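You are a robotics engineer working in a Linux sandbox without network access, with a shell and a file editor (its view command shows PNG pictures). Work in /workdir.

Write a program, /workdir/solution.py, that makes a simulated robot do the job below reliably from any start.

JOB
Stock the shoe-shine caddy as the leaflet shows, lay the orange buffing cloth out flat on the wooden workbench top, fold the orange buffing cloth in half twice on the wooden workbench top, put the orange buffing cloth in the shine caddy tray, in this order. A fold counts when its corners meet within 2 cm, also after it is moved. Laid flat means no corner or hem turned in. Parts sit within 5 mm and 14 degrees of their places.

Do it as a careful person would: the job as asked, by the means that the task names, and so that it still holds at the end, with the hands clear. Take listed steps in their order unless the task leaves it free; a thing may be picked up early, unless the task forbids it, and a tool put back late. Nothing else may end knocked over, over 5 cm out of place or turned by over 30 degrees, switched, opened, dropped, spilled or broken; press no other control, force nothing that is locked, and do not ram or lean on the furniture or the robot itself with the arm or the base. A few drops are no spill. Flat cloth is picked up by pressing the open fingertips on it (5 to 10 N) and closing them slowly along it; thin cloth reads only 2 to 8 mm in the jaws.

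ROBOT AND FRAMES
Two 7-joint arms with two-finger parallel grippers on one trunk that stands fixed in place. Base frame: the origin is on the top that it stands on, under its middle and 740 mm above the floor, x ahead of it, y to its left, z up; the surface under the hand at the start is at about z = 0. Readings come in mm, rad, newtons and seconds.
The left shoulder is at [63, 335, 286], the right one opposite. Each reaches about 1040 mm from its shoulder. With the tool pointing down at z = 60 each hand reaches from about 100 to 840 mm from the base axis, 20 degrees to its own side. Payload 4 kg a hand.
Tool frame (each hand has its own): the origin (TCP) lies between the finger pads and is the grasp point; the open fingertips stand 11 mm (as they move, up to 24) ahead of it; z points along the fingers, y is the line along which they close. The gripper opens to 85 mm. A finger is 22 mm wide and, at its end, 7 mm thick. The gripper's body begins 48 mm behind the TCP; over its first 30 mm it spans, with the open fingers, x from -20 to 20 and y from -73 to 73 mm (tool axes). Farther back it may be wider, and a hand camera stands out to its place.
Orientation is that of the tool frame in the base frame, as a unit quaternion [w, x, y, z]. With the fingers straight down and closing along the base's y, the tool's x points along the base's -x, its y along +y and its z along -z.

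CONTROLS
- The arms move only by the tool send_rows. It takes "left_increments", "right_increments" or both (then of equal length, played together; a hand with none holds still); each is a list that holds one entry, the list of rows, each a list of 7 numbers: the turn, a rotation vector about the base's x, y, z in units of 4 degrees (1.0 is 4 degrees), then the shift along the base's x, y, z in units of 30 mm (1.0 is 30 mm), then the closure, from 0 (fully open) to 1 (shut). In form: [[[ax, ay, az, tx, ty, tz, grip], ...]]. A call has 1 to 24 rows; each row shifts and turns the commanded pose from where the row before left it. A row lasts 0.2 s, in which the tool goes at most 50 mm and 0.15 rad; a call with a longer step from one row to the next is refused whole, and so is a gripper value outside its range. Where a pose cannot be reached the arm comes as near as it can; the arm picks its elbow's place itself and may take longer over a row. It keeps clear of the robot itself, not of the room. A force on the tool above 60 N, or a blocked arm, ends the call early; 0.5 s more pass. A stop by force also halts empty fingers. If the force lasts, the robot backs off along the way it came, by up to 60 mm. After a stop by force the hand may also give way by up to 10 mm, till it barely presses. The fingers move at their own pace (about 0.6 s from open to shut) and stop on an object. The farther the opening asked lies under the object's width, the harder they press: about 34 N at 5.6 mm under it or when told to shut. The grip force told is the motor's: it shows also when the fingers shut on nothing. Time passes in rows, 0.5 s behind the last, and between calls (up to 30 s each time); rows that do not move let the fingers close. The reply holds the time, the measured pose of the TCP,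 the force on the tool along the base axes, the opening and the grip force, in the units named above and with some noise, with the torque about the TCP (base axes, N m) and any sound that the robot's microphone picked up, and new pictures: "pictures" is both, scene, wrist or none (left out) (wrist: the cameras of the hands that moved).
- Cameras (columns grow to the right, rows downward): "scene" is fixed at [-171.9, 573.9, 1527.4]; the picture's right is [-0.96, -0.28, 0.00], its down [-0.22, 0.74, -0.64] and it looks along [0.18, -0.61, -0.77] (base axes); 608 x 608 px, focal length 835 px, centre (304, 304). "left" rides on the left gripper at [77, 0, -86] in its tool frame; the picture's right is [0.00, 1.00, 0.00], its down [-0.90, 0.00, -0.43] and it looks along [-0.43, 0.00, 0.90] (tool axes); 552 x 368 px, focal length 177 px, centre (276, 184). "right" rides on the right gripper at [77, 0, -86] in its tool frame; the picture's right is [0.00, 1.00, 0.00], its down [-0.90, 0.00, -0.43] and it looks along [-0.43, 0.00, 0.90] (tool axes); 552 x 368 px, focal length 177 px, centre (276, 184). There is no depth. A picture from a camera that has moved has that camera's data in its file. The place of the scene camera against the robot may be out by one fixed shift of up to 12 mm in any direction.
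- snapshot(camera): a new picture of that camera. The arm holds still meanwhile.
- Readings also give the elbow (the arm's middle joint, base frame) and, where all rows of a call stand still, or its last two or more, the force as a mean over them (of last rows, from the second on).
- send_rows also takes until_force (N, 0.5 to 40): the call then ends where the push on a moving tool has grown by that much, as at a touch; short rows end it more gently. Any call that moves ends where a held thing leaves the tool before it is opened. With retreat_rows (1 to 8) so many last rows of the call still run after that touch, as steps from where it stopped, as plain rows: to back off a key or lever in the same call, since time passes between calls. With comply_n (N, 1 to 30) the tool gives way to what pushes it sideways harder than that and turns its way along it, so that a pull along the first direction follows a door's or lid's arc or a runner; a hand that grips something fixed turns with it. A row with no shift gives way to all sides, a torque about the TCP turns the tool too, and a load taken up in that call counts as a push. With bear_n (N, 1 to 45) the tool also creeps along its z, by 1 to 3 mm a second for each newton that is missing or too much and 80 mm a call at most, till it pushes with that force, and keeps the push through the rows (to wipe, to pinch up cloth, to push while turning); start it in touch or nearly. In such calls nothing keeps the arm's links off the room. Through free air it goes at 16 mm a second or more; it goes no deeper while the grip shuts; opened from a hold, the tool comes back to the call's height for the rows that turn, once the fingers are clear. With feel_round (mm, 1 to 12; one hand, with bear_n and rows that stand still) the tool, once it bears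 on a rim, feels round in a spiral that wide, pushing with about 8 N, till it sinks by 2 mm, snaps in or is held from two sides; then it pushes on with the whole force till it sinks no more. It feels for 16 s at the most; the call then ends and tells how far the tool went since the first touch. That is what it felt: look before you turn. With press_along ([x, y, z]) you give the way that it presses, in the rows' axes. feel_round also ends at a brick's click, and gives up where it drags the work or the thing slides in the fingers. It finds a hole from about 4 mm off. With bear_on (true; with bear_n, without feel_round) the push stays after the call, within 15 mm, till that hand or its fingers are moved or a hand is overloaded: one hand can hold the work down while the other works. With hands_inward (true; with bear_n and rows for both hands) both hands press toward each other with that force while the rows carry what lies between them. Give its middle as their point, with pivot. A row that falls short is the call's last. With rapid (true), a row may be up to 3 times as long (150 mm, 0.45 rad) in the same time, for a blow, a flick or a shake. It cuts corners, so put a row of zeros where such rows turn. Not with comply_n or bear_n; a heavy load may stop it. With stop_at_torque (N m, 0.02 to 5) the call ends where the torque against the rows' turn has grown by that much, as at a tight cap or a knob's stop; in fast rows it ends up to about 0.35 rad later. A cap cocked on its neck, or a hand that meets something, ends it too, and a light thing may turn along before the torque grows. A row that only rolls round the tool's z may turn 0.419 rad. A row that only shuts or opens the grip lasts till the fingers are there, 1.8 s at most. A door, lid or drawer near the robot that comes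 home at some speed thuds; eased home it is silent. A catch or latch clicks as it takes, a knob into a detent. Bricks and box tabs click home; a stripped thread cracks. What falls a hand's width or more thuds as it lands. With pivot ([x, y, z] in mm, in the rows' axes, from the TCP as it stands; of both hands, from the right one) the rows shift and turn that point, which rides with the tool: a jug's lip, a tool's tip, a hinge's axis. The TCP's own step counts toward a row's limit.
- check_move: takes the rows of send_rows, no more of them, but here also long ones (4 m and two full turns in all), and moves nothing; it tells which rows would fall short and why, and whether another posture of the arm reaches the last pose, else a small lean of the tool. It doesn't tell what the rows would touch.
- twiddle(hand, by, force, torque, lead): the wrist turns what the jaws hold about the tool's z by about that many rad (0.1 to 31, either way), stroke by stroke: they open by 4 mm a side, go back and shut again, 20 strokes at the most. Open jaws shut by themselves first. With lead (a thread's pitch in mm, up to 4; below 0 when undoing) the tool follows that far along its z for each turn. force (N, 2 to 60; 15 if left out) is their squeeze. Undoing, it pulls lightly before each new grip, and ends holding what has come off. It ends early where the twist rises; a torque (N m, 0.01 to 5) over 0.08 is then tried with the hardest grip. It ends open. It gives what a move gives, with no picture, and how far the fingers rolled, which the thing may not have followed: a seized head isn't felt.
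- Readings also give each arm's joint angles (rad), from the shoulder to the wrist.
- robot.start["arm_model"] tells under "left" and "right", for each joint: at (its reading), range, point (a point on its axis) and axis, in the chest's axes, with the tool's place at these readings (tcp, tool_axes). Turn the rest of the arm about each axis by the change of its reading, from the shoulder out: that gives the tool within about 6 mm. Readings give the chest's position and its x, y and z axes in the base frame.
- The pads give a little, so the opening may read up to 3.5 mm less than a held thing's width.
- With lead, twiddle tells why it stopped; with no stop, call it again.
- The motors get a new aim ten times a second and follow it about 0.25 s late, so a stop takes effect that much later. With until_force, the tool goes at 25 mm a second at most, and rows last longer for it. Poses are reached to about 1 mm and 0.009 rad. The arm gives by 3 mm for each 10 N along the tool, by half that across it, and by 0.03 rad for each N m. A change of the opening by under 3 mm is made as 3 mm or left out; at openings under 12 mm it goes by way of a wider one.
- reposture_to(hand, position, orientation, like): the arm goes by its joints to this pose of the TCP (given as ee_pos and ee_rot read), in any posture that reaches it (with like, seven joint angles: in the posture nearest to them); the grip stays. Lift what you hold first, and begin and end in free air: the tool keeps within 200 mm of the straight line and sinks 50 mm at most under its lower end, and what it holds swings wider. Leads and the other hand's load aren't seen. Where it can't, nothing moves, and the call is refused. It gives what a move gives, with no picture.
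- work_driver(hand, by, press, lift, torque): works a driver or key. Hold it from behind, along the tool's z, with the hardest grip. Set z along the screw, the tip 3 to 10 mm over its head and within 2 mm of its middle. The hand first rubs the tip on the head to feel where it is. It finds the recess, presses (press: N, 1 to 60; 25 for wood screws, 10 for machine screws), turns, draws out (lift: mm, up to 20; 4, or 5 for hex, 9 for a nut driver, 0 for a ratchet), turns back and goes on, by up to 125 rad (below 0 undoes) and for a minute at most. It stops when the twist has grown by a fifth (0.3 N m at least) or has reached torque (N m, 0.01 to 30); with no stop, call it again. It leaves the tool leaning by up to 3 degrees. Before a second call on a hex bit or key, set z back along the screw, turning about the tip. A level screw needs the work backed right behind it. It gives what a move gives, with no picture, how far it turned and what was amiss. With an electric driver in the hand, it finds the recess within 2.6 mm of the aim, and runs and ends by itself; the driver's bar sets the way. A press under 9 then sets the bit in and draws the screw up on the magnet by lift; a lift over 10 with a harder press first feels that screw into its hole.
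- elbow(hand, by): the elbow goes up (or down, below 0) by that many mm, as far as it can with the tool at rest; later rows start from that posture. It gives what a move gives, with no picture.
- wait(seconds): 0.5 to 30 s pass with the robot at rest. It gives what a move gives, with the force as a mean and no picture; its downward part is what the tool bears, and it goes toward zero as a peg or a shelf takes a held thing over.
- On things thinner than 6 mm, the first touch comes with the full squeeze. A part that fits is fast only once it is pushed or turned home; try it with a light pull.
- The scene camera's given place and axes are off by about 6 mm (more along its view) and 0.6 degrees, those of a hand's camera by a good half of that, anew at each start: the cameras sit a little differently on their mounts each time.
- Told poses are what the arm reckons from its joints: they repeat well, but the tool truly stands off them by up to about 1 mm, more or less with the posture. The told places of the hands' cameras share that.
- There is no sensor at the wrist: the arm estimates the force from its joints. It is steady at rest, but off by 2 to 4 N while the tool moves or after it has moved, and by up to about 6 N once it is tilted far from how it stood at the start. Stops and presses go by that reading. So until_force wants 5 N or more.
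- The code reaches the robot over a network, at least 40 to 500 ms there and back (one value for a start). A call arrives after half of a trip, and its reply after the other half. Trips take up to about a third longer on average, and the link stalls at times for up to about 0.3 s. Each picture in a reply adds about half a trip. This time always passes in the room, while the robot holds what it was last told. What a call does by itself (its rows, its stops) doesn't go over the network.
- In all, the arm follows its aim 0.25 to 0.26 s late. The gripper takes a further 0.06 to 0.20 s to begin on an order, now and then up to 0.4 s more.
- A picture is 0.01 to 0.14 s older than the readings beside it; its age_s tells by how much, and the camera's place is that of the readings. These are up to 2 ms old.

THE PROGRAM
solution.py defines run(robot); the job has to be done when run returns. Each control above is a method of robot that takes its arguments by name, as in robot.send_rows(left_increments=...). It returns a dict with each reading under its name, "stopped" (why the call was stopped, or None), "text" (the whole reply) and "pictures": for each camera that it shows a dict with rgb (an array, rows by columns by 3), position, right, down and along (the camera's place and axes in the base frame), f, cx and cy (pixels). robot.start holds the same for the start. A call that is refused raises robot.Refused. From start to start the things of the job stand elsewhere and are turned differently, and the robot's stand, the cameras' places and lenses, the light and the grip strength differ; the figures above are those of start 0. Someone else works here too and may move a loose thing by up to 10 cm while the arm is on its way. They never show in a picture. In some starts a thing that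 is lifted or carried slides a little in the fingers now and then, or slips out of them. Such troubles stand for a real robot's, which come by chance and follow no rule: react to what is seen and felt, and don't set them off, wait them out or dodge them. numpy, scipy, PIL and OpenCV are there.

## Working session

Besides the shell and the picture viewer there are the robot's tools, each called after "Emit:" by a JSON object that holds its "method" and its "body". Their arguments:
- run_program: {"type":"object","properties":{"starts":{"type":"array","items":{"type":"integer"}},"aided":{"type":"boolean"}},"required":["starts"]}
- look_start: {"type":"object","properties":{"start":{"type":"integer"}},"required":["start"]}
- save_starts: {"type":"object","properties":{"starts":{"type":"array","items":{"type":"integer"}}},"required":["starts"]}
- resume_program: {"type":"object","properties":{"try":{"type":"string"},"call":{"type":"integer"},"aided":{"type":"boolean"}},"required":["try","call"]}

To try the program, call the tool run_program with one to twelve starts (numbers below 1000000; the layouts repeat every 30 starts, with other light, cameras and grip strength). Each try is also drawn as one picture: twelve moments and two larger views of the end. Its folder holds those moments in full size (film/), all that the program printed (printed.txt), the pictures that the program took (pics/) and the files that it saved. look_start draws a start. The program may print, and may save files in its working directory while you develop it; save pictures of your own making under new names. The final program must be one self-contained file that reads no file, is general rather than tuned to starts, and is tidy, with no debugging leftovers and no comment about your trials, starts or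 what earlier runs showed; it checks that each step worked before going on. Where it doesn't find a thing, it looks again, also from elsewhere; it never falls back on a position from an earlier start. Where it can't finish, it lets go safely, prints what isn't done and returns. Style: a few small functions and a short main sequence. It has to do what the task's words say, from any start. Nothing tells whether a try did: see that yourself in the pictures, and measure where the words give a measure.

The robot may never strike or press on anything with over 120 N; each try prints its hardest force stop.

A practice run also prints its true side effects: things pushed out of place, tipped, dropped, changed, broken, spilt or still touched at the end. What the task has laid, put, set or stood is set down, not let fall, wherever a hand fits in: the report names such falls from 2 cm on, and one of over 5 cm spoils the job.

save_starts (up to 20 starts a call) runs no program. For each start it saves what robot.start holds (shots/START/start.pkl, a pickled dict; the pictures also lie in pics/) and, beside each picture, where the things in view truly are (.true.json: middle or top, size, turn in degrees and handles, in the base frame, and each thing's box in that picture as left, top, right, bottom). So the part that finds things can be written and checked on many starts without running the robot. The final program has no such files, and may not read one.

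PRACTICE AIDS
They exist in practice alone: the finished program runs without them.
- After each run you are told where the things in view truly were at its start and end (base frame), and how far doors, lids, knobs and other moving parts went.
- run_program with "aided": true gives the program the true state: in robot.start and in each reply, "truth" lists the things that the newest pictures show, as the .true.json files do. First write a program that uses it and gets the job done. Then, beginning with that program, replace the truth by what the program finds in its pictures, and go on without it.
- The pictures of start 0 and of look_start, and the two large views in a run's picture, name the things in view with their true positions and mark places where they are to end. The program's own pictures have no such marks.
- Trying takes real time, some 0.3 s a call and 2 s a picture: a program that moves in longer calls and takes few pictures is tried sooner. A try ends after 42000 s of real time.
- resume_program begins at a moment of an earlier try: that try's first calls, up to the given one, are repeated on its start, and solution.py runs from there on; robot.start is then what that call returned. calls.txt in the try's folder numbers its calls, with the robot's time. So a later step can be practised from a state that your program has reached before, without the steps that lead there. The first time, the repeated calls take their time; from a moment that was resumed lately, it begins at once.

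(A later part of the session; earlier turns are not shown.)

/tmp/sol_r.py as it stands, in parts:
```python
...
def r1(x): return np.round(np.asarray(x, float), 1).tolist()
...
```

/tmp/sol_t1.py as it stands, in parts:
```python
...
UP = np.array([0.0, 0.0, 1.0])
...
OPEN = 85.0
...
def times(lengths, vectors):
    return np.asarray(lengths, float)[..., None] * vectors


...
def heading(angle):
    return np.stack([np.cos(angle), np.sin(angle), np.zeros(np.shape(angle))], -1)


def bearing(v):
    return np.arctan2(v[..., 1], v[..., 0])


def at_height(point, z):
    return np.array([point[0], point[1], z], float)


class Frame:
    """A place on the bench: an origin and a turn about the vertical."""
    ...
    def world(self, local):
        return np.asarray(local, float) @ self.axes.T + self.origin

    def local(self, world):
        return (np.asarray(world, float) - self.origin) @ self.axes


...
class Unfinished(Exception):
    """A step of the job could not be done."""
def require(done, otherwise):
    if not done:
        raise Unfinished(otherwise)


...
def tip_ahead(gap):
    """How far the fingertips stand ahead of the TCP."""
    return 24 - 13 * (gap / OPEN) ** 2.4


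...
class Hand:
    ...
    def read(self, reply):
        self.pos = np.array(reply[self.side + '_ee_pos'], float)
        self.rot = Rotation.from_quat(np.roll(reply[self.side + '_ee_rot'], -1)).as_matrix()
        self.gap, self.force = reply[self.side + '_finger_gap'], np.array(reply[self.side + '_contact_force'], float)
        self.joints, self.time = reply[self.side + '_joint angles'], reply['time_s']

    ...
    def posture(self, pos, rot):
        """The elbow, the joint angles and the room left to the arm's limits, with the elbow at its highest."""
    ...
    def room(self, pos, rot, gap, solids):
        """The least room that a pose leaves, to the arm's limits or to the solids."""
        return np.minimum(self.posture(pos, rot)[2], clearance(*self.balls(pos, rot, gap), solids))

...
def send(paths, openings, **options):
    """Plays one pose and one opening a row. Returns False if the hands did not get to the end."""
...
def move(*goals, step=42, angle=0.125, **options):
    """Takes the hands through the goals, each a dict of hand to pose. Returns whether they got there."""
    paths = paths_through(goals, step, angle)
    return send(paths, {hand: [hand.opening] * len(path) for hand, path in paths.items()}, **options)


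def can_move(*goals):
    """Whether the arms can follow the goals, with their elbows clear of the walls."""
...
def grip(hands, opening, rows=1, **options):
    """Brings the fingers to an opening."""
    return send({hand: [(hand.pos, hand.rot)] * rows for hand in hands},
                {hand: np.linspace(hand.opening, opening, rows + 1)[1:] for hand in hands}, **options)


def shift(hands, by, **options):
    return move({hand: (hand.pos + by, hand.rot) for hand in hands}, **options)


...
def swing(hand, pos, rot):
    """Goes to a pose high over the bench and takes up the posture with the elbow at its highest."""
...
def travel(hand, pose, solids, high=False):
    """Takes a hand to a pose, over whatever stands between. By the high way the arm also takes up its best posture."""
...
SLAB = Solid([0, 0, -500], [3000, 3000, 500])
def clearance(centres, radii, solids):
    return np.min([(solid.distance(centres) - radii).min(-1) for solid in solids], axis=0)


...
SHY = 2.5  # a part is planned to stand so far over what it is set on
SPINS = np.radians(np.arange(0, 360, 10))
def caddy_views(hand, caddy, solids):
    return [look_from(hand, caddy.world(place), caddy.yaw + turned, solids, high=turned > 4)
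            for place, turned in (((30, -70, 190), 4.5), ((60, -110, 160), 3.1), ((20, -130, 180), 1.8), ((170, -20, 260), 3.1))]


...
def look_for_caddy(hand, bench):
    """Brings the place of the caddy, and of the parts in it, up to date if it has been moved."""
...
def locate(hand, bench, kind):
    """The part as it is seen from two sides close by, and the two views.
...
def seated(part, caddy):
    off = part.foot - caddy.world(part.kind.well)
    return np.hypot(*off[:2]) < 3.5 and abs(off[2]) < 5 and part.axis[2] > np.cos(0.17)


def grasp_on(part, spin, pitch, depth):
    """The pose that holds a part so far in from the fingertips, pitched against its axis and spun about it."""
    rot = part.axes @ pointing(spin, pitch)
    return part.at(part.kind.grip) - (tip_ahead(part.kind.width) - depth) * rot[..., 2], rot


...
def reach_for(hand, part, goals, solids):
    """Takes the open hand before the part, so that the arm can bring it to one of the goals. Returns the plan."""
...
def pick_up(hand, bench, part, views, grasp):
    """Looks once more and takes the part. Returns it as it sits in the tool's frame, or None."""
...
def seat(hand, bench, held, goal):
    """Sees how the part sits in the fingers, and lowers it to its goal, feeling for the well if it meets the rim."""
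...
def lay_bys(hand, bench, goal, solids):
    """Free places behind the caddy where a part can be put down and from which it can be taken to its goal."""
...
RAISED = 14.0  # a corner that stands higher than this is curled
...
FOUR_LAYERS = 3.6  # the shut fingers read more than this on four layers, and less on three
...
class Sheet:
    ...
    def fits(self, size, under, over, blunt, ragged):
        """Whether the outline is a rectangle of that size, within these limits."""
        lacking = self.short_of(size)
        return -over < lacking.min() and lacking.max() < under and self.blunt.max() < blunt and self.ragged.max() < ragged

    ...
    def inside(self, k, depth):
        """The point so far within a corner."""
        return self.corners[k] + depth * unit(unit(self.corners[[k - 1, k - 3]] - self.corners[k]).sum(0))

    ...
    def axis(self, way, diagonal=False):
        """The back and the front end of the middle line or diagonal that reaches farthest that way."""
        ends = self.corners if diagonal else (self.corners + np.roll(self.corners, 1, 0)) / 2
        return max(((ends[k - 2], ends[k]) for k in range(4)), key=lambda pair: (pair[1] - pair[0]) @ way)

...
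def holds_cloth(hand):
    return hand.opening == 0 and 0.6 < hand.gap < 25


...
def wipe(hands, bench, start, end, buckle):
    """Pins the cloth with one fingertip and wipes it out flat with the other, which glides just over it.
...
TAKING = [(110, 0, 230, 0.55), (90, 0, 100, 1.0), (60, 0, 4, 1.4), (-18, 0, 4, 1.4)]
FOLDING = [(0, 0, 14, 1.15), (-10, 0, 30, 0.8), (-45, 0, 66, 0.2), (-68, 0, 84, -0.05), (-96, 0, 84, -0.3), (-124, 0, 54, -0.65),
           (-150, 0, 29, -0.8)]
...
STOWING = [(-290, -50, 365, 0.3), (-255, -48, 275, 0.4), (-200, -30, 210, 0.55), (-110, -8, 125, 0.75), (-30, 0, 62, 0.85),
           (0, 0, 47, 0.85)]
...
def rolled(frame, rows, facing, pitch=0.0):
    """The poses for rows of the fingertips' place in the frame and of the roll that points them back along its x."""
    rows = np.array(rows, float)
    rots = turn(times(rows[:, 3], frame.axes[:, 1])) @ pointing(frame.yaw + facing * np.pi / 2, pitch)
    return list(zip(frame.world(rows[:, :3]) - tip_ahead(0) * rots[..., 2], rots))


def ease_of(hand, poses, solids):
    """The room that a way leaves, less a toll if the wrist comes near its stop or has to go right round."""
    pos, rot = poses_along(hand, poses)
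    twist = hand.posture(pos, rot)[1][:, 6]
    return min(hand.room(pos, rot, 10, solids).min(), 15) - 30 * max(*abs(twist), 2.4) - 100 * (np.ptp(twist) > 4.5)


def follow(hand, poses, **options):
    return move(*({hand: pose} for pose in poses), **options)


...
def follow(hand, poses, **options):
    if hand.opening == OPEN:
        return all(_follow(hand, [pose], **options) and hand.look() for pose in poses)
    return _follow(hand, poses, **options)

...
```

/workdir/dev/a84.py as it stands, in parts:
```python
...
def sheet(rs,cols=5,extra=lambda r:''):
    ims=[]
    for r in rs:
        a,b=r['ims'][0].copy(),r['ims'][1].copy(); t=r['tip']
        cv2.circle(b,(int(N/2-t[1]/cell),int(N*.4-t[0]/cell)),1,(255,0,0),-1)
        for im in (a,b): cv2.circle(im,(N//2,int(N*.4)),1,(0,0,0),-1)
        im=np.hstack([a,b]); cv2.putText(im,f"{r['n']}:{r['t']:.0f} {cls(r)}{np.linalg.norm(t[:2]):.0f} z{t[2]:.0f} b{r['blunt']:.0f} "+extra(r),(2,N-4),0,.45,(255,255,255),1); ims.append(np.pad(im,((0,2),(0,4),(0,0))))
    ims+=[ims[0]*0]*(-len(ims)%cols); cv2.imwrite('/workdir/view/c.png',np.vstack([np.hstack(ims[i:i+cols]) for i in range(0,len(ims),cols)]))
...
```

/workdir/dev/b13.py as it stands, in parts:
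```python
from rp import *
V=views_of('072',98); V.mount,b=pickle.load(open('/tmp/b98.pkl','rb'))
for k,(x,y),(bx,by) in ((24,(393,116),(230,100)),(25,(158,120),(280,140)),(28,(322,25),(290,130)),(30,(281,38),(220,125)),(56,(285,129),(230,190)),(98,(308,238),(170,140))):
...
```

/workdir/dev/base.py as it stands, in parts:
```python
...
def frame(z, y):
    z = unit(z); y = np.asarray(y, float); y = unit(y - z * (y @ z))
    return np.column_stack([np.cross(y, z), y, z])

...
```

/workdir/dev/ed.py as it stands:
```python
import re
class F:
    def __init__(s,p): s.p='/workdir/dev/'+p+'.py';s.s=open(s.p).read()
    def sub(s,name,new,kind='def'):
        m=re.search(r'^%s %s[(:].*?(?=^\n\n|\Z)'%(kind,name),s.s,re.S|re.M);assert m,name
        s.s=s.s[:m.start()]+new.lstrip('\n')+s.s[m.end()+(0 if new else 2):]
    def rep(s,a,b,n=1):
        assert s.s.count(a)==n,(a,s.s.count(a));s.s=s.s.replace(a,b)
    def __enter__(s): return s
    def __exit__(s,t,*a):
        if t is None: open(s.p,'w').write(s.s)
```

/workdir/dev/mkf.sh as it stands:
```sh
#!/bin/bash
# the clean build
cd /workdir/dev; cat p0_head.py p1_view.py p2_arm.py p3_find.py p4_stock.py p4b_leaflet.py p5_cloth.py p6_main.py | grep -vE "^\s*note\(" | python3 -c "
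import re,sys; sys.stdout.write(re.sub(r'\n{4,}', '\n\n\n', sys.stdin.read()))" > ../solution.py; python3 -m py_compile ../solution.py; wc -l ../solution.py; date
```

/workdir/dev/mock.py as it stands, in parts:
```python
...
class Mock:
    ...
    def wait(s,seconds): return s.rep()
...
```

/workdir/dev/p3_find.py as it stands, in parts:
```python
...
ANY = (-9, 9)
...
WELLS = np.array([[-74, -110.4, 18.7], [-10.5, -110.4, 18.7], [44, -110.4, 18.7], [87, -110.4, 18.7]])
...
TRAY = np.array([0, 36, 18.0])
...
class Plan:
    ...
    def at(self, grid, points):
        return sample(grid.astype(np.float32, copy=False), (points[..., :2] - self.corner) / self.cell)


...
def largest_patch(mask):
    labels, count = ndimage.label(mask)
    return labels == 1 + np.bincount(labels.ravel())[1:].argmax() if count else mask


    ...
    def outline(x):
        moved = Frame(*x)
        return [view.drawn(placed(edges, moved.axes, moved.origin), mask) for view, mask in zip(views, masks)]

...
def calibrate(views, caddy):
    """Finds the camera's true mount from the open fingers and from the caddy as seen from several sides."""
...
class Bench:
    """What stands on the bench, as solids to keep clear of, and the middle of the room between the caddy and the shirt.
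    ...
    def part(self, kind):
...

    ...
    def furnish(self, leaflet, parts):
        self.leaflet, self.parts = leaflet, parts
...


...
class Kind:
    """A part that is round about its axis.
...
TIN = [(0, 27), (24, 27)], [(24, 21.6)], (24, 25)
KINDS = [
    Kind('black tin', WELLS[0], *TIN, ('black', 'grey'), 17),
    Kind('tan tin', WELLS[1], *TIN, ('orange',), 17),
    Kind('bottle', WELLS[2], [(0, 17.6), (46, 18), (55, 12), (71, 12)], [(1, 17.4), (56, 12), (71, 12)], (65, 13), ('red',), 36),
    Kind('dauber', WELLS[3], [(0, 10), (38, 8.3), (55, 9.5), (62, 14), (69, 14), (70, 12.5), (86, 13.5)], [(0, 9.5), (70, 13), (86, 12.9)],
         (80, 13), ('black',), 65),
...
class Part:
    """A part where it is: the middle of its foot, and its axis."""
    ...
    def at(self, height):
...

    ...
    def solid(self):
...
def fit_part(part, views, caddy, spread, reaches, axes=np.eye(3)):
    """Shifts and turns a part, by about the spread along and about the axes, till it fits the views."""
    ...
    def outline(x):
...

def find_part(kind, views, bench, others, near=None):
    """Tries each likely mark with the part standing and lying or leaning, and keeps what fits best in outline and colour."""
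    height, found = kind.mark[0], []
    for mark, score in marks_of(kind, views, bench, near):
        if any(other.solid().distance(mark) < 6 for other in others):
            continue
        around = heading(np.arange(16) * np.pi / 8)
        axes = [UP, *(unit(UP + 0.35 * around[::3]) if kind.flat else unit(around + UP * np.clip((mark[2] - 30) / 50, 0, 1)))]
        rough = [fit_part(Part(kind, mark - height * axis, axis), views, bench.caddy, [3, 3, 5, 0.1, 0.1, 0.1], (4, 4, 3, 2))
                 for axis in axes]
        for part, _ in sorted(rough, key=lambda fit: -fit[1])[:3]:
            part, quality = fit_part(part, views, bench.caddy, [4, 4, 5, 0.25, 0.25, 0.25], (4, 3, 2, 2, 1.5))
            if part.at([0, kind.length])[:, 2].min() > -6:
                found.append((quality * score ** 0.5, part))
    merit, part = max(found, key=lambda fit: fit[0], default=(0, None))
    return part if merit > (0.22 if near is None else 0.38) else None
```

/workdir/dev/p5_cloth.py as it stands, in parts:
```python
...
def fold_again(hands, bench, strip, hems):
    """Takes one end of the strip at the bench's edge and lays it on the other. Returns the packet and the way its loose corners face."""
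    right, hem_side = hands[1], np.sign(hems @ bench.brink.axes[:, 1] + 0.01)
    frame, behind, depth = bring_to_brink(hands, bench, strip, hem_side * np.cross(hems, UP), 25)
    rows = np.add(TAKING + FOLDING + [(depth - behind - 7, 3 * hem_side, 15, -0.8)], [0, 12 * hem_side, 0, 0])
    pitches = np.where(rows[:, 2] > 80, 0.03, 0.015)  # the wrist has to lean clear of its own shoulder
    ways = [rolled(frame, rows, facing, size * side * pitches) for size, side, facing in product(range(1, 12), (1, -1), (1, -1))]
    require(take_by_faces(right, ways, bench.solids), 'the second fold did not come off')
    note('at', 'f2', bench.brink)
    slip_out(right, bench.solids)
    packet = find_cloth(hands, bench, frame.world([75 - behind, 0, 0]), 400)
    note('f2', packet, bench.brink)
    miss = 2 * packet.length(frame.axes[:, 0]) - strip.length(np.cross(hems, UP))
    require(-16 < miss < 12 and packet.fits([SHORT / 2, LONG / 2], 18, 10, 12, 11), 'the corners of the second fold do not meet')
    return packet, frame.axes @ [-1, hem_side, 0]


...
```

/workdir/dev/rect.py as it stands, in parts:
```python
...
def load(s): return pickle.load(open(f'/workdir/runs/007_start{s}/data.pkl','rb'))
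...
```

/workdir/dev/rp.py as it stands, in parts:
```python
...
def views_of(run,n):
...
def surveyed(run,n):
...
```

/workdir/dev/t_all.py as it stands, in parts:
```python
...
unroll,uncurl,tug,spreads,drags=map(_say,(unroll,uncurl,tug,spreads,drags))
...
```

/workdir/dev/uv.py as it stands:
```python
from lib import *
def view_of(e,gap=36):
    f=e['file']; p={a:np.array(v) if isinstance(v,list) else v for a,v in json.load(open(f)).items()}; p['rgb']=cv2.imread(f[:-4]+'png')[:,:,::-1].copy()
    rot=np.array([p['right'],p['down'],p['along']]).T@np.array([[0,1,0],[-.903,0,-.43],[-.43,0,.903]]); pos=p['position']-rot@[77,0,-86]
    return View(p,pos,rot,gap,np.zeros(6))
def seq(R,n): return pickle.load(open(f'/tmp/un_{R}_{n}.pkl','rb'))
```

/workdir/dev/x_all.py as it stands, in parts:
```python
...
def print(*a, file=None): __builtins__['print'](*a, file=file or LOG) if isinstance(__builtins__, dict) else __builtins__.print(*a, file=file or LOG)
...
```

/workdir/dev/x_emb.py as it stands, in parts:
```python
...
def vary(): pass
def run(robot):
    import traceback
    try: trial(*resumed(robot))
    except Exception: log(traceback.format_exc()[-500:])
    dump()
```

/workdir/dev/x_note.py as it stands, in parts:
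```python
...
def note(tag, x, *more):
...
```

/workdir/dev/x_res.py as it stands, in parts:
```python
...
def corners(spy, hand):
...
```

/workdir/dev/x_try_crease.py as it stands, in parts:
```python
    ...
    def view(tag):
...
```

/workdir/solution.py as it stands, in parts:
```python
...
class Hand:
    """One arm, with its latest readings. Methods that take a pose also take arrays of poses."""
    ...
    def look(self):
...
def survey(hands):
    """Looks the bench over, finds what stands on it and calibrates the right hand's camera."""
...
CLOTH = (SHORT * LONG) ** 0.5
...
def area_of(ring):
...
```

```bash
cd /workdir/dev; cat > e73.py <<'E'
from ed import F
with F('p2_arm') as f:
    f.rep("""        self.joints, self.time = reply[self.side + '_joint angles'], reply['time_s']
""","""        self.joints, self.time = reply[self.side + '_joint angles'], reply['time_s']
        self.lost_hold = 'left the tool' in reply.get('text', '')
""")
with F('p3_find') as f:
    f.rep("""    'white':""","""    'metal': [(-0.4, -0.05), (-0.45, -0.07), ANY, ANY],
    'white':""")
    f.rep("""    A flat part is known by the light ring printed on its lid, a long one by its outline.""","""    A tin's lid is known by the light ring printed on it, anything else by its outline.""")
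    f.rep("""        self.flat = self.length < self.width
""","""        self.flat = self.length < self.width
        self.printed = self.flat and rings[0][1] < self.width / 2
""")
    f.rep("""         (80, 13), ('black',), 65),
]
""","""         (80, 13), ('black',), 65),
]
UPTURNED = Kind('upturned tin', None, TIN[0], [(24, 27)], TIN[2], ('metal',), 13)
""")
    f.rep("view.lines if part.kind.flat else","view.lines if part.kind.printed else")
    f.rep("""    return part if merit > (0.22 if near is None else 0.38) else None
""","""    return part if merit > (0.22 if near is None else 0.38) else None


def find_upturned(kind, views, bench, others, near):
    \"\"\"Seeks a tin that lies on its lid by its bare underside.\"\"\"
    tin = kind.flat and find_part(UPTURNED, views, bench, others, near)
    return tin and Part(kind, tin.at(kind.length), -tin.axis)
""")
E
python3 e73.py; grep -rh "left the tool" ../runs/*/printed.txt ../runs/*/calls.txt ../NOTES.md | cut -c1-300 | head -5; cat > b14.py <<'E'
from rp import *
import time
G=find_part.__globals__; src=open('p3_find.py').read(); i=src.index('def find_part'); j=src.index('def find_upturned')
exec(src[i:j].replace("return part if merit > (0.22 if near is None else 0.38) else None","return part and (r1(part.foot),part.axis.round(2).tolist(),round(merit,2),'q',round(fit_part(part,views,bench.caddy,[1e-3]*6,(2,2,1.5))[1],2))").replace('def find_part','def fp'),G); fp=G['fp']
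V=views_of('072',98); V.mount,b=pickle.load(open('/tmp/b98.pkl','rb')); black=[Part(KINDS[0],b.caddy.world(WELLS[0]),UP)]
for ks,near in (((24,25),[82,-737,24]),((28,29,30),None),((54,55,56),None),((98,99),[150,-870,24]),((31,32,33),None),((19,20),[97,-796,24]),((8,9,10),None),((11,12),[5,-697,24]),((26,27),[34,-523,24]),((34,35),[160,-210,24]),((60,61,62),None),((57,58,59),None)):
    vs=[V(k) for k in ks]; near=near and np.array(near,float); t=time.time()
    print(ks,'up',fp(UPTURNED,vs,b,black,near),'| black',fp(KINDS[0],vs,b,black,near),round(time.time()-t,1))
for n in (87,88,92,95,96):
    V,h,b=surveyed('072',n); f=V.first
    for ks in ((f,f+1,f+2),(f+3,f+4)):
        vs=[V(k) for k in ks]; near=at_height(vs[0].pos,24) if len(ks)==2 else None; print(n,ks,'up',fp(UPTURNED,vs,b,[],near),'| black',fp(KINDS[0],vs,b,[],near))
E
python3 b14.py
```

```text
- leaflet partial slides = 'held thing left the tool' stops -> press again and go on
(24, 25) up ([90.5, -888.7, 0.3], [0.03, -0.06, 1.0], np.float64(0.52), 'q', np.float64(0.59)) | black ([-70.0, -766.0, -1.4], [0.01, -0.35, 0.94], np.float64(0.04), 'q', np.float64(0.05)) 1.4
(28, 29, 30) up ([90.7, -888.8, -1.1], [0.02, -0.06, 1.0], np.float64(0.96), 'q', np.float64(0.96)) | black ([91.0, -882.9, -5.7], [-0.0, -0.23, 0.97], np.float64(0.14), 'q', np.float64(0.16)) 1.6
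(54, 55, 56) up ([90.7, -889.9, -1.3], [0.01, -0.01, 1.0], np.float64(0.95), 'q', np.float64(0.95)) | black ([365.7, -548.0, 20.0], [-0.05, 0.68, 0.73], np.float64(0.45), 'q', np.float64(0.93)) 1.6
(98, 99) up ([91.5, -890.9, -0.6], [-0.01, 0.0, 1.0], np.float64(0.94), 'q', np.float64(0.94)) | black ([101.3, -883.7, 1.1], [-0.24, -0.14, 0.96], np.float64(0.11), 'q', np.float64(0.11)) 0.7
(31, 32, 33) up ([454.2, -496.6, 33.2], [-0.23, 0.02, 0.97], np.float64(0.21), 'q', np.float64(0.28)) | black ([19.3, -330.8, 34.6], [-0.2, 0.11, 0.97], np.float64(0.1), 'q', np.float64(0.16)) 1.7
(19, 20) up ([22.2, -738.0, -1.4], [-0.26, -0.07, 0.96], np.float64(0.17), 'q', np.float64(0.24)) | black ([81.3, -657.7, -4.3], [0.1, 0.42, 0.9], np.float64(0.1), 'q', np.float64(0.15)) 1.3
(8, 9, 10) up ([-0.7, -693.2, 8.1], [0.22, -0.16, 0.96], np.float64(0.66), 'q', np.float64(0.95)) | black ([4.8, -695.5, 13.4], [-0.02, -0.05, 1.0], np.float64(0.45), 'q', np.float64(0.49)) 1.6
(11, 12) up ([-4.3, -677.6, 12.7], [0.39, -0.09, 0.92], np.float64(0.23), 'q', np.float64(0.37)) | black ([4.1, -698.0, 13.1], [0.0, 0.04, 1.0], np.float64(0.83), 'q', np.float64(0.97)) 1.2
(26, 27) up ([21.8, -671.1, -2.8], [-0.26, -0.1, 0.96], np.float64(0.15), 'q', np.float64(0.2)) | black ([-61.0, -623.0, 0.6], [-0.25, 0.2, 0.95], np.float64(0.05), 'q', np.float64(0.09)) 0.8
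(34, 35) up ([37.7, -66.5, 28.1], [0.28, 0.09, 0.96], np.float64(0.28), 'q', np.float64(0.43)) | black ([42.9, -68.0, 32.0], [0.09, 0.27, 0.96], np.float64(0.11), 'q', np.float64(0.16)) 0.5
(60, 61, 62) up ([-16.4, -2.4, 29.1], [-0.07, -0.22, 0.97], np.float64(0.43), 'q', np.float64(0.7)) | black ([38.8, -74.7, 47.6], [-0.32, 0.57, 0.76], np.float64(0.67), 'q', np.float64(0.92)) 1.7
(57, 58, 59) up ([90.8, -889.1, -0.4], [-0.0, -0.06, 1.0], np.float64(0.85), 'q', np.float64(0.94)) | black ([87.8, -891.4, -4.9], [0.01, 0.03, 1.0], np.float64(0.21), 'q', np.float64(0.24)) 1.8
87 (8, 9, 10) up ([-7.0, -734.0, 7.0], [0.25, -0.08, 0.96], np.float64(0.71), 'q', np.float64(0.93)) | black ([-1.6, -735.2, 10.8], [-0.01, -0.02, 1.0], np.float64(0.84), 'q', np.float64(0.86))
87 (11, 12) up ([267.6, -669.3, -2.6], [0.39, 0.06, 0.92], np.float64(0.22), 'q', np.float64(0.31)) | black ([296.0, -714.6, 3.9], [0.3, -0.12, 0.95], np.float64(0.08), 'q', np.float64(0.12))
88 (8, 9, 10) up ([30.2, -752.7, 9.0], [0.22, -0.08, 0.97], np.float64(0.69), 'q', np.float64(0.96)) | black ([35.4, -754.3, 12.3], [-0.03, -0.01, 1.0], np.float64(0.96), 'q', np.float64(0.98))
88 (11, 12) up ([34.3, -754.6, 5.5], [-0.23, 0.08, 0.97], np.float64(0.46), 'q', np.float64(0.65)) | black ([34.7, -755.5, 12.6], [0.0, 0.03, 1.0], np.float64(0.95), 'q', np.float64(0.98))
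92 (8, 9, 10) up ([639.8, -738.7, 11.0], [-0.64, -0.32, 0.7], np.float64(0.36), 'q', np.float64(0.49)) | black ([434.5, -764.4, 11.0], [-0.01, -0.01, 1.0], np.float64(0.95), 'q', np.float64(0.99))
92 (11, 12) up ([407.2, -749.0, 0.3], [0.29, -0.04, 0.96], np.float64(0.33), 'q', np.float64(0.5)) | black ([434.9, -765.1, 12.5], [-0.01, 0.02, 1.0], np.float64(0.89), 'q', np.float64(0.98))
95 (8, 9, 10) up ([-17.5, -758.5, 2.4], [0.53, -0.15, 0.84], np.float64(0.67), 'q', np.float64(0.81)) | black ([-1.3, -762.9, 11.7], [-0.01, 0.0, 1.0], np.float64(0.86), 'q', np.float64(0.88))
95 (11, 12) up ([-3.9, -760.6, 8.4], [0.07, -0.12, 0.99], np.float64(0.7), 'q', np.float64(0.87)) | black ([-1.8, -764.1, 13.7], [0.0, 0.03, 1.0], np.float64(0.91), 'q', np.float64(0.97))
96 (8, 9, 10) up ([490.2, -815.3, 2.3], [0.21, -0.03, 0.98], np.float64(0.72), 'q', np.float64(0.94)) | black ([490.4, -811.2, 9.0], [0.28, -0.28, 0.92], np.float64(0.94), 'q', np.float64(0.97))
96 (11, 12) up ([484.8, -818.0, 0.1], [0.36, 0.06, 0.93], np.float64(0.54), 'q', np.float64(0.79)) | black ([490.1, -811.7, 11.0], [0.29, -0.28, 0.92], np.float64(0.9), 'q', np.float64(0.97))
```

```bash
cd /workdir/dev; cat > e74.py <<'E'
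from ed import F
import re
with F('p3_find') as f:
    f.sub('find_upturned','''
def find_upturned(kind, views, bench, others, near):
    """Seeks a missing tin by its bare underside, in case it lies on its lid."""
    tin = kind.flat and not bench.part(kind) and find_part(UPTURNED, views, bench, others + bench.parts, near)
    if tin and tin.axis[2] > 0.88 and clearance(tin.at([12]), 0, bench.standing) > 0:
        return Part(kind, tin.at(kind.length), -tin.axis)
    return None
''')
with F('p5_cloth') as f:
    moved=[re.search(r'^def %s\(.*?(?=^\n\n)'%n,f.s,re.S|re.M).group(0) for n in ('follow','ease_of')]
    f.sub('ease_of',''); f.sub('follow','')
with F('p2_arm') as f:
    f.rep("def can_move(",moved[0]+"\n\ndef can_move(")
    f.rep("def travel(",moved[1]+"\n\ndef travel(")
with F('p4_stock') as f:
    f.rep("""    hand.mount, caddy, quality = calibrate(caddy_views(hand, caddy, Bench(hands, views, wood, caddy, leaflet).solids), caddy)
    require(quality > 0.3, 'the wells of the caddy are not to be made out')
""","""    solids, fits = Bench(hands, views, wood, caddy, leaflet).solids, []
    for by in (0, 12, -12):
        fits.append(calibrate(caddy_views(hand, Frame(*caddy.origin[:2] + by, caddy.yaw), solids), caddy))
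        hand.mount, caddy, quality = max(fits, key=lambda fit: fit[2])
        if quality > 0.6:
            break
    require(quality > 0.4, 'the wells of the caddy are not to be made out')
""")
    f.rep("""            found += filter(None, [find_part(kind, views, bench, [*placed, *found, *mistaken], near)])
""","""            search = kind, views, bench, [*placed, *found, *mistaken], near
            found += filter(None, [find_part(*search) or find_upturned(*search)])
""")
    f.rep("def stock(hand, bench, kind):",'''def quarter_turns(tin, place, spin, first, last):
    """The hand's two ways that turn a tin over at a place, each from the first pitch to the last."""
    def over(up, pitch):
        return grasp_on(Part(UPTURNED, place.foot + up * UP, UP), spin, pitch, 3)

    pos, rot = grasp_on(tin, spin, first, 3)
    return ([(pos + UP, rot), (pos + 110 * UP, rot), over(110, first), over(50, last), over(20, last)],
            [over(13, first), over(35, first), over(35, last), over(5, last)])


def turn_over(hand, part, places, solids):
    """Rights a tin that lies on its lid by two quarter turns. In between it stands on its rim, within the open fingers."""
    def ease(ways):
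        pos, rot = (np.array(values) for values in zip(*ways[0], *ways[1]))
        return min(hand.room(pos + 3 * UP, rot, hand.opening, solids).min(), 4) - abs(hand.posture(pos, rot)[1][:, 4:]).max(0).sum()

    tin, hand.opening = Part(UPTURNED, part.at(UPTURNED.length), -part.axis), UPTURNED.width + 20
    plans = [quarter_turns(tin, place, spin, *pitches) for place, spin, pitches in product(places, SPINS[::2], permutations((-0.6, 0.97)))]
    for ways in sorted(plans, key=ease, reverse=True)[:4]:
        if (ease_of(hand, ways[0] + ways[1], solids) > -95 and travel(hand, ways[0][1], solids + [tin.solid()], high=True)
                and can_move(*({hand: pose} for pose in ways[0] + ways[1]))):
            break
    else:
        raise Unfinished(f'the {part.kind.name} lies on its lid, out of reach')
    for way in ways:
        held = follow(hand, way[:1], step=5, until_force=12) and grip([hand], 0) and abs(hand.gap - UPTURNED.width + 2) < 5
        if not (held and follow(hand, way[1:], step=14, angle=0.08)):
            return
        shift([hand], -11 * UP, step=2, until_force=7)
        grip([hand], UPTURNED.width + 7, rows=3)


def stock(hand, bench, kind):''')
    f.sub('stock','''
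def transfer(hand, bench, part, well, solids):
    """Takes a part to its well, or else to a place from which it can get there. Returns where it is likely to be then."""
    plan = reach_for(hand, part, [well], solids) or reach_for(hand, part, lay_bys(hand, bench, well, solids), solids)
    require(plan, f'the hand cannot get at the {part.kind.name}')
''' if False else '''
def transfer(hand, bench, part, views, well, solids):
    """Takes a part to its well, or else to a place from which it can get there. Returns where it is likely to be then."""
    plan = reach_for(hand, part, [well], solids) or reach_for(hand, part, lay_bys(hand, bench, well, solids), solids)
    require(plan, f'the hand cannot get at the {part.kind.name}')
    grasp, way, goal = plan
    held = pick_up(hand, bench, part, views, grasp)
    if held and follow(hand, way, step=25):
        seat(hand, bench, held, goal)
        return goal
    return Part(part.kind, at_height(hand.pos, 12), UP) if held else part


def stock(hand, bench, kind):
    """Puts a part in its well, and goes on till it is seen to sit there."""
    for _ in range(8):
        part, views = locate(hand, bench, kind)
        if seated(part, bench.caddy):
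            return
        well, others = Part(kind, bench.caddy.world(kind.well) + SHY * UP, UP), bench.others(kind)
        solids = [SLAB] + bench.standing + [other.solid() for other in others]
        if kind.flat and part.axis[2] < 0:
            turn_over(hand, part, lay_bys(hand, bench, well, solids), solids)
            part = Part(kind, at_height(hand.pos, 12), UP)
        else:
            part = transfer(hand, bench, part, views, well, solids)
        bench.furnish(bench.leaflet, others + [part])
        grip([hand], max(hand.opening, kind.width + 5), rows=3)
        shift([hand], 70 * UP, step=12)
        look_for_caddy(hand, bench)
    raise Unfinished(f'the {kind.name} does not sit in its well')
''')
    f.rep("return [transfer[1:] for transfer in sorted(found, key=lambda transfer: -transfer[0])]","return [way[1:] for way in sorted(found, key=lambda way: -way[0])]")
with F('p4b_leaflet') as f:
    f.rep("for _ in range(6):","for _ in range(10):")
    f.rep("""        if move({hand: (pos + 4 * UP, rot)}, step=12) and grip([hand], 64, rows=5, bear_n=13, press_along=[0, 0, -1]):
            place, (end, turned) = places[-1], poses[-1]
            move({hand: (at_height(end, hand.pos[2]), turned)}, step=18)
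""","""        if move({hand: (pos + 4 * UP, rot)}, step=12):
            press_along(hand, *poses[-1])
            place = places[np.argmin([np.linalg.norm(hand.pos - pos) for pos, _ in poses])]
""")
    f.rep("def slide_leaflet(",'''def press_along(hand, end, rot):
    """Presses the fingertips down and draws them to the end; they press anew if they lose their hold."""
    for _ in range(4):
        pressed = grip([hand], hand.opening, rows=5, bear_n=13, press_along=[0, 0, -1])
        if pressed and move({hand: (at_height(end, hand.pos[2]), rot)}, step=18) or not hand.lost_hold:
            return


def slide_leaflet(''')
with F('p5_cloth') as f:
    f.rep("RAISED = 14.0","RAISED = 11.0")
    f.sub('uncurl','''
def uncurl(hands, bench, sheet, k, short):
    """Wipes out a corner that stands up, and bends it the other way so that it does not spring back.

    A short stroke bends it nearer to its tip.
    """
    depth, end = (np.clip(sheet.blunt[k] + 32, 38, 80), 4) if short else (np.clip(sheet.blunt[k] + 44, 54, 90), 9)
    wipe(hands, bench, sheet.inside(k, depth), sheet.inside(k, end), 2 + end + depth / 5)
''')
    f.rep("""    A broad end is no corner, but cloth that has rolled over it.""","""    A broad end is no corner, but cloth that has rolled over it. A dark tip stands steeply, and counts as higher.""")
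    f.rep("""    orange = red - 0.3 * yellow
    widths = largest_patch((orange > 0.4 * np.median(orange[:20])) & (light > np.median(light[:20]) - 0.55)).sum(1)
    last, (x, y, _), eye = np.flatnonzero(widths).max(initial=0), frame.local(sheet.ring).T, frame.local(view.eye)
""","""    orange, green = red - 0.3 * yellow, light - red
    cloth = largest_patch((orange > 0.4 * np.median(orange[:20])) & (light > np.median(light[:20]) - 0.55))
    last, (x, y, _), eye = np.flatnonzero(cloth.any(1)).max(initial=0), frame.local(sheet.ring).T, frame.local(view.eye)
""")
    f.rep("""    note('tip', sheet.corners[k], view, height, widths[last - 12])
    return height if widths[last - 12] < 12 + height else 0
""","""    if height < 4 or cloth[last - 12].sum() > 13 + height:
        return 0
    return height + 12 * max(np.median(green[cloth]) - green[last - 7:][cloth[last - 7:]].min(), 0)
""")
    f.rep("""    for limit in (RAISED - 4, RAISED - 2, RAISED, RAISED, np.inf):""","""    for count, limit in enumerate(RAISED + np.array([-2.5, -2, -1, 0, np.inf])):""")
    f.rep("""            (uncurl if sheet.heights[k] > limit else unroll)(hands, bench, sheet, k)
""","""            if sheet.heights[k] > limit:
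                uncurl(hands, bench, sheet, k, short=count % 2 and sheet.blunt[k] < 14)
            else:
                unroll(hands, bench, sheet, k)
""")
    f.rep("sheet.heights.max() < RAISED:","sheet.heights.max() < RAISED + leeway / 2:")
    f.sub('shut_upward','''
def close_upward(hand):
    """Closes the fingers loosely so that the lower tip rises straight up, behind any cloth that droops over it."""
    gaps, lower = np.linspace(OPEN, 18, 12)[1:], -np.sign(hand.rot[2, 1]) * hand.rot[:, 1]
    tips = times(tip_ahead(gaps) - tip_ahead(OPEN), hand.rot[:, 2]) + times((gaps - OPEN) / 2, lower)
    return send({hand: [(hand.pos - at_height(tip, 0), hand.rot) for tip in tips]}, {hand: gaps})
''')
    f.sub('take_by_faces','''
def take_by_faces(hand, ways, solids):
    """Grips the cloth that overhangs the bench, on the easiest of these ways that the arm can follow, and goes that way."""
    hand.opening = OPEN
    for way in sorted(ways, key=lambda way: -ease_of(hand, way, solids))[:5]:
        if swing(hand, *way[0]) and can_move(*({hand: pose} for pose in way[1:])):
            shut, *onward = way[len(TAKING):]
            held = follow(hand, way[1:len(TAKING) - 1], step=20) and follow(hand, way[len(TAKING) - 1:len(TAKING)], step=20)
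            held = held and close_upward(hand) and follow(hand, [shut], angle=0.06) and grip([hand], 0, 3) and holds_cloth(hand)
            note('at', 'grip', CTX['bench'].brink)
            return held and follow(hand, onward, step=20, angle=0.06) and holds_cloth(hand)
    return False
''')
    f.rep("""FOLDING = [(0, 0, 14, 1.15), (-10, 0, 30, 0.8), (-45, 0, 66, 0.2), (-68, 0, 84, -0.05), (-96, 0, 84, -0.3), (-124, 0, 54, -0.65),
           (-150, 0, 29, -0.8)]
LIFTING = [(0, 0, 14, 1.15), (-8, 0, 50, 0.9), (-55, 0, 160, 0.4), (-110, 0, 330, 0)]""","""FOLDING = [(2, 0, 4, 1.4), (0, 0, 14, 1.15), (-10, 0, 30, 0.8), (-45, 0, 66, 0.2), (-68, 0, 84, -0.05), (-96, 0, 84, -0.3),
           (-124, 0, 54, -0.65), (-150, 0, 29, -0.8)]
LIFTING = [(-8, 0, 50, 0.9), (-55, 0, 160, 0.4), (-110, 0, 330, 0)]""")
    f.rep('''    """Takes the four loose corners together at the bench's edge, and trails the packet into the tray along a diagonal."""''',
'''    """Takes the four loose corners together at the bench's edge, and trails the packet into the tray along a diagonal.

    Unless it goes in upside down, the fingers shut at the slope at which they lay it, or the upper layers would land short.
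    """''')
    f.rep("""    down = max((rolled(lane, STOWING, facing) for lane in lanes for facing in (1, -1)), key=lambda way: ease_of(right, way, bench.solids))
    require(take_by_faces(right, [rolled(frame, TAKING + LIFTING, facing) for facing in (1, -1)], bench.solids)
            and right.gap > FOUR_LAYERS, 'the four corners did not come up together')
""","""    down, facing = max(((rolled(lane, STOWING, facing), facing) for lane in lanes for facing in (1, -1)),
                       key=lambda way: ease_of(right, way[0], bench.solids))
    ways = [rolled(frame, TAKING + [(1, 0, 7, 0.8)] + LIFTING, facing), rolled(frame, TAKING + FOLDING[:2] + LIFTING, -facing)]
    require(take_by_faces(right, ways, bench.solids) and right.gap > FOUR_LAYERS, 'the four corners did not come up together')
""")
E
python3 e74.py; bash mkf.sh; python3 lint.py; cat t_all.py | head -80
```

```text
2037 ../solution.py
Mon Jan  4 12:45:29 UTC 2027
unused top []
unknown set() longest 155
# whole-run smoke test of solution.py with an ideal cloth: python3 t_all.py N [stock]
import sys
s=open('/workdir/solution.py').read()+'''
import time,os,sys
C={'n':0}
def _rect(F,a,b,w): C['K']=F.world([[a,-w,3],[b,-w,3],[b,w,3],[a,w,3]])
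_lay,_slide,_take,_stock=lay_down,slide,take_by_faces,stock
def lay_down(c,*a):
    r=_lay(c,*a); C['n']+=1; n=C['n']
    if c.size: _rect(c.lane,14-c.size[0],14,c.size[1]/2*(0.8 if not C.get('bad') else 1)); C['bad']=1; C['s']=c.size
    else: _rect(c.lane,*((-260,0,80) if n==1 else (-240,17,138) if n==2 else (-298,17,147)))
    return r
def slide(h,b,m,o,w):
    p,t=_slide(h,b,m,o,w); C['K']=(C['K']-m*[1,1,0])@turn((bearing(t)-bearing(o))*UP).T+p*[1,1,0]; print('slide',np.round(b.brink.local(p)),[np.round(b.brink.local(x.pos)) for x in h]); return p,t
def take_by_faces(h,*a): _rect(C['b'].brink,25-C['s'][1],25-C['s'][1]/2,C['s'][0]/2); return _take(h,*a)
def find_cloth(h,b,g,height=525):
    C['b']=b; look_down(h,b,g,height)
    if 'K' not in C: _rect(Frame(*b.caddy.world([-370,140,0])[:2],b.caddy.yaw+1.5),-150,0,70)
    if abs(g[2]-18)<.01: _rect(Frame(*g[:2],b.caddy.yaw),-75,75,75)
    K=C['K']
    if C['n'] in (3,4): K=np.r_[[K[0]+18*unit(K[3]-K[0]),K[0]+18*unit(K[1]-K[0])],K[1:]]
    return Sheet(np.concatenate([np.linspace(K[k-1],K[k],int(np.linalg.norm(K[k]-K[k-1])/2),endpoint=False) for k in range(len(K))]))
def _say(f):
    def g(*a,**k): r=f(*a,**k); print(f.__name__,k,len(r) if isinstance(r,list) else ''); return r
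    return g
unroll,uncurl,tug,spreads,drags=map(_say,(unroll,uncurl,tug,spreads,drags))
_tip=tip_height
def tip_height(*a):
    _tip(*a); C['t']=C.get('t',0)+1; print('tip look',np.round(a[0][1].pos),np.round(a[0][1].rot[2,2],2)); return 20*(C['t']==2)
def look_for_leaflet(h,b,g): b.furnish(g,b.parts)
def stock(h,b,k):
    if len(sys.argv)>2 and not C.get('st'):
        C['st']=1; os.environ['GAP']='53'
        try: _stock(h,b,k)
        finally: os.environ['GAP']='4'
    b.furnish(b.leaflet,[Part(k,b.caddy.world(k.well),UP) for k in KINDS])
'''
n=sys.argv[1]; open(f'/tmp/sol_t{n}.py','w').write(s)
exec(open('/workdir/dev/mock.py').read().replace('/workdir/solution.py',f'/tmp/sol_t{n}.py').replace('/tmp/mock','/tmp/mock'+n))
if 'class Spy' in s: print('\n'.join(l[:80] for l in open('log.txt').read().split('\n') if not l.startswith(('  wipe','  at','near','close','held',' plan','  down'))))
```

```bash
cd /workdir/dev; sed -i 's/depth - behind - 7, 3 \* hem_side/depth - behind - 7, 2 * hem_side/' p5_cloth.py; bash mkf.sh; cat > b15.py <<'E'
from rp import *
from multiprocessing import Pool
def work(n):
    V,hands,b=surveyed('072',n); right=hands[1]; b.furnish(Frame(*b.frame.world([170,345,0])[:2],b.frame.yaw),[Part(k,b.caddy.world(k.well),UP) for k in KINDS])
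    P=pickle.load(open('/tmp/peek72.pkl','rb'))[n]; _,pos,rot=P['views'][5]; tip=pos+24*rot[:,2]; yaw=bearing(-rot[:,2]); frame=Frame(*(tip+18*heading(yaw))[:2],yaw); tray=b.caddy.world(TRAY)
    lanes=[Frame(*(tray+80*heading(y))[:2],y) for y in b.caddy.yaw+np.radians([135,45,-135,-45])]
    down,facing=max(((rolled(l,STOWING,f),f) for l in lanes for f in (1,-1)),key=lambda w:ease_of(right,w[0],b.solids))
    return n,facing,[r1(ease_of(right,rolled(frame,TAKING+mid+LIFTING,f),b.solids)) for mid,f in (([(1,0,7,.8)],facing),(FOLDING[:2],facing),(FOLDING[:2],-facing))]
for r in Pool(4).map(work,(87,88,90,91,92,93,94,95,96,97)): print(r)
E
python3 b15.py; (python3 t_all.py 1 | tail -12) & (python3 t_all.py 2 | tail -12); wait
```

```text
2037 ../solution.py
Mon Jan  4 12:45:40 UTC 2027
(87, 1, [-57.0, -57.0, -97.3])
(88, 1, [-57.1, -57.1, -92.0])
(90, 1, [-57.7, -57.7, -101.2])
(91, 1, [-57.6, -57.6, -89.9])
(92, 1, [-76.7, -76.7, -57.9])
(93, 1, [-57.9, -57.9, -92.1])
(94, 1, [-57.9, -57.9, -94.2])
(95, 1, [-57.8, -57.8, -95.4])
(96, 1, [-91.6, -91.6, -57.0])
(97, 1, [-57.1, -57.1, -92.0])
Beginning again, since the corners of the first fold do not meet.
spreads {'keep': False} 9
tip look [ 365. -292.   70.] -0.9
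tip look [ 548. -292.   70.] -0.9
tip look [ 549. -121.   70.] -0.9
tip look [ 365. -121.   70.] -0.9
slide [-347.    0.    0.] [array([-394., -336.,  430.]), array([-347.,    0.,  310.])]
slide [-122.   -0.    0.] [array([-72.,  -5., 310.]), array([-349.,  314.,  390.])]
slide [-195.    0.    0.] [array([-195.,    0.,  310.]), array([-349.,  314.,  390.])]
slide [-76.  -0.   0.] [array([-76.,  -5., 310.]), array([-349.,  314.,  390.])]
The caddy is stocked, and the folded cloth lies in its tray.
calls 406 cpu 83
spreads {'keep': False} 6
tip look [ 274. -106.   70.] -0.9
tip look [ 397. -225.   70.] -0.9
tip look [525. -94.  70.] -0.9
tip look [402.  26.  70.] -0.9
slide [-357.    0.    0.] [array([-357.,    0.,  310.]), array([-179.,  102.,  390.])]
slide [-132.   -0.    0.] [array([-368., -405.,  430.]), array([-82.,   9., 310.])]
slide [-260.   -0.    0.] [array([-264.,    2.,  310.]), array([-179.,  102.,  390.])]
slide [-260.   -0.    0.] [array([-368., -405.,  430.]), array([-260.,    5.,  310.])]
slide [-76.   0.   0.] [array([-368., -405.,  430.]), array([-76.,   9., 310.])]
The caddy is stocked, and the folded cloth lies in its tray.
calls 419 cpu 84
```

```bash
cd /workdir/dev; cat > b16.py <<'E'
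from uv import *
for n in (87,88,90,91,92,93,94,95,96,97):
    D=seq('072',n); i0=max(j for j,e in enumerate(D) if area_of(e['ring'])/CLOTH**2>.8); print(n,[(e['call'],round(e['t'])) for e in D[i0-1:]])
E
python3 b16.py; cat x_spy.py | head -50; cat > x_tin.py <<'E'

def _say(f):
    def g(*a, **k):
        r = f(*a, **k); print(f.__name__, a[0].time, np.round(a[0].pos), a[0].gap, (r[0].kind.name, r[0].foot.round(1), r[0].axis.round(2)) if f.__name__ == 'locate' else ''); return r
    return g
locate, turn_over = _say(locate), _say(turn_over)
_grip = grip
def grip(hands, *a, **k):
    import sys
    r = _grip(hands, *a, **k)
    if sys._getframe(1).f_code.co_name == 'turn_over': hands[0].look(); print('  grip', r, hands[0].gap, (hands[0].pos + 17 * hands[0].rot[:, 2]).round(1), hands[0].force)
    return r
def run(robot):
    hands = [Hand(robot, side) for side in ('left', 'right')]
    bench = survey(hands)
    stock(hands[1], bench, KINDS[0]); stock(hands[1], bench, KINDS[1])
E
bash mkf.sh; cat x_tin.py >> ../solution.py; sed -i 's/^def run(robot):\n    hands/XX/' ../solution.py; python3 - <<'E'
s=open('/workdir/solution.py').read(); i=s.rindex('def run(robot):\n')+len('def run(robot):\n')
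s=s[:i]+"    if 'left_ee_pos' not in robot.start: robot.start.update(robot.wait(seconds=0.5))\n    print(list(robot.start))\n"+s[i:]
open('/workdir/solution.py','w').write(s)
E
cut -c1-150 x_emb.py; grep -o "')));.*" x_emb.py | cut -c1-300
```

```text
87 [(862, 2089), (906, 2199), (931, 2292), (942, 2314), (958, 2350), (974, 2398), (995, 2455), (1011, 2493), (1032, 2551)]
88 [(344, 783), (362, 838), (379, 911), (390, 932), (406, 968), (422, 1005), (438, 1049), (459, 1106), (475, 1146), (496, 1203)]
90 [(2181, 5312), (2199, 5366), (2215, 5426), (2226, 5446), (2242, 5480), (2258, 5518), (2279, 5575), (2295, 5611), (2316, 5670)]
91 [(1293, 3107), (1306, 3150), (1322, 3212), (1333, 3230), (1349, 3261), (1366, 3301), (1400, 3376), (1416, 3410), (1437, 3475)]
92 [(663, 1605), (688, 1680), (721, 1786), (734, 1817), (748, 1841), (762, 1862), (776, 1883), (792, 1923), (813, 1986), (824, 2015), (838, 2044), (852, 2073), (873, 2137)]
93 [(1206, 3015), (1219, 3056), (1235, 3118), (1246, 3137), (1262, 3172), (1278, 3219), (1299, 3278), (1315, 3315), (1336, 3375)]
94 [(597, 1391), (621, 1446), (651, 1533), (662, 1551), (678, 1586), (694, 1626), (715, 1685), (731, 1721), (752, 1775)]
95 [(478, 1185), (491, 1212), (507, 1282), (518, 1310), (534, 1346), (551, 1388), (572, 1450), (588, 1488), (609, 1547)]
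96 [(927, 2468), (942, 2507), (961, 2595), (974, 2627), (988, 2652), (1005, 2689), (1024, 2736), (1037, 2772), (1051, 2801), (1072, 2861)]
97 [(1561, 3796), (1574, 3832), (1590, 3885), (1601, 3902), (1617, 3934), (1633, 3972), (1654, 4029), (1670, 4063), (1691, 4116)]


# ---- dev only: truth bookkeeping, logging
import pickle, sys
LOG = open('log.txt', 'w', buffering=1); CALLS = open('moves.txt', 'w', buffering=1); SPY = []; DATA = []; LIMIT = [2800]
def log(*a): print(*a, file=LOG); print('#', *a, file=CALLS)
def r0(x): return np.round(np.asarray(x, float)).astype(int).tolist()
def r1(x): return np.round(np.asarray(x, float), 1).tolist()
class Spy:
    def __init__(s, robot):
        s.r = robot; s.start = robot.start; s.Refused = robot.Refused; s.T = {}; s.t = 0; s.n = 0; s.note(robot.start); SPY.append(s)
    def note(s, rep):
        for t in rep.get('truth') or []: s.T[t['name']] = t
        s.t = rep.get('time_s', s.t); s.last = rep
        for l in rep['text'].split('\n'):
            if l and not l.startswith(('time_s', 'left_', 'right_', 'chest', 'taken', 'left joints', 'right joints', 'stops so far', 'hardest press')) and 'changed by as much' not in l and 'every row' not in l:
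                log('  !', s.t, l.replace('out of reach, approached as far as the arm can', 'short')[:170])
        return rep
    def __getattr__(s, name):
        def call(**k):
            try: rep = s.note(getattr(s.r, name)(**k))
            except s.Refused as e: log('  ! refused', name, str(e)[:150]); raise
            if s.t > LIMIT[0]: raise RuntimeError('dev time limit')
            s.n += 1; f = sys._getframe(1); who = []
            while f and len(who) < 2:
                if f.f_code.co_name not in ('send', 'move', 'grip', 'shift', '<listcomp>', '<genexpr>'): who.append(f.f_code.co_name)
                f = f.f_back
            hs = [h for h in ('left', 'right') if (h + '_increments' in k or k.get('hand') == h) and h + '_ee_pos' in rep]
            print(s.n, s.t, '<'.join(who), name[:4], {a: b for a, b in k.items() if np.isscalar(b) and a != 'hand'} or '', 'STOP' if rep.get('stopped') else '',
                  *[f"{h[0]}{r1(rep[h + '_ee_pos'])} F{r0(rep[h + '_contact_force'])} g{rep[h + '_finger_gap']} q{r1(rep[h + '_joint angles'])}" for h in hs], file=CALLS)
            return rep
        return call
TRUE = dict(zip([k.name for k in KINDS], ('black polish tin', 'tan polish tin', 'leather cream bottle', 'polish dauber')))
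def part_error(p):
    if p is None: return None
    t = SPY[0].T.get(TRUE[p.kind.name]); c = p.at(p.kind.length / 2); tilt = round(float(np.degrees(arccos(p.axis[2]))))
    return (p.kind.name[:3], r1(c - t['centre']), tilt, t['tilt']) if t else (p.kind.name[:3], r0(c), tilt)
def note_stock(tag, *a):
    spy = SPY[0]
    if tag in ('parts', 'close', 'near', 'held'):
        log(tag, round(spy.t), *[part_error(p) for p in a[0]], r1(np.multiply(a[2:], 100)) or '')
        DATA.append(dict(tag=tag, t=spy.t, parts=[p and (p.kind.name, p.foot, p.axis) for p in a[0]], T=dict(spy.T), views=[(v.picture, v.pos, v.rot, v.gap) for v in a[1]]))
    elif tag == 'plan': log(' plan', round(spy.t), r0(np.degrees(a[0][:2])), a[0][2], 'take z', r1(a[1][1][:, 2]), 'give z', r1(a[2][1][:, 2]), 'y', r1(a[2][1][:, 1]), 'high', r0(a[3][0][0][2]))
    else: log(' ', tag, round(spy.t), r1(a[0]))
2037 ../solution.py
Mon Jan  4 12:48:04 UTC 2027

def resumed(robot):
    import zlib, base64
    d = pickle.loads(zlib.decompress(base64.b64decode(b'eJzt23+w5fdd1/H9lYQ4sWM7WuKkYGWUicXUSJEpmMm9NnVu6JoMBCzDj7bZzd7kLiTZNNmYRBIbCvk5i1PpaQVkSgDLKP
    if 'left_ee_pos' not in spy.start: spy.start.update(spy.wait(seconds=0.5))
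    hands = [Hand(spy, s) for s in ('left', 'right')]; hands[1].mount = d['mount']; b = Bench.__new__(Bench)
    for h in hands: h.opening = h.gap if h.gap > 20 else 0
    b.wood, b.caddy, b.top, b.middle = d['wood'], Frame(*d['caddy']), d['top'], d['middle']; b.fixed = [Solid(*s) if isinstance(s, tuple) else Heap(s)
    b.furnish(Frame(*b.caddy.world([170, 345, 0])[:2], b.caddy.yaw), [Part(k, b.caddy.world(k.well), UP) for k in KINDS]); CTX.update(hands=hands, ben
    return spy, hands, b
def vary(): pass
def run(robot):
    import traceback
    try: trial(*resumed(robot))
    except Exception: log(traceback.format_exc()[-500:])
    dump()
'))); spy = Spy(robot); spy.start = {'arm_model': d['model'], **spy.start}
```

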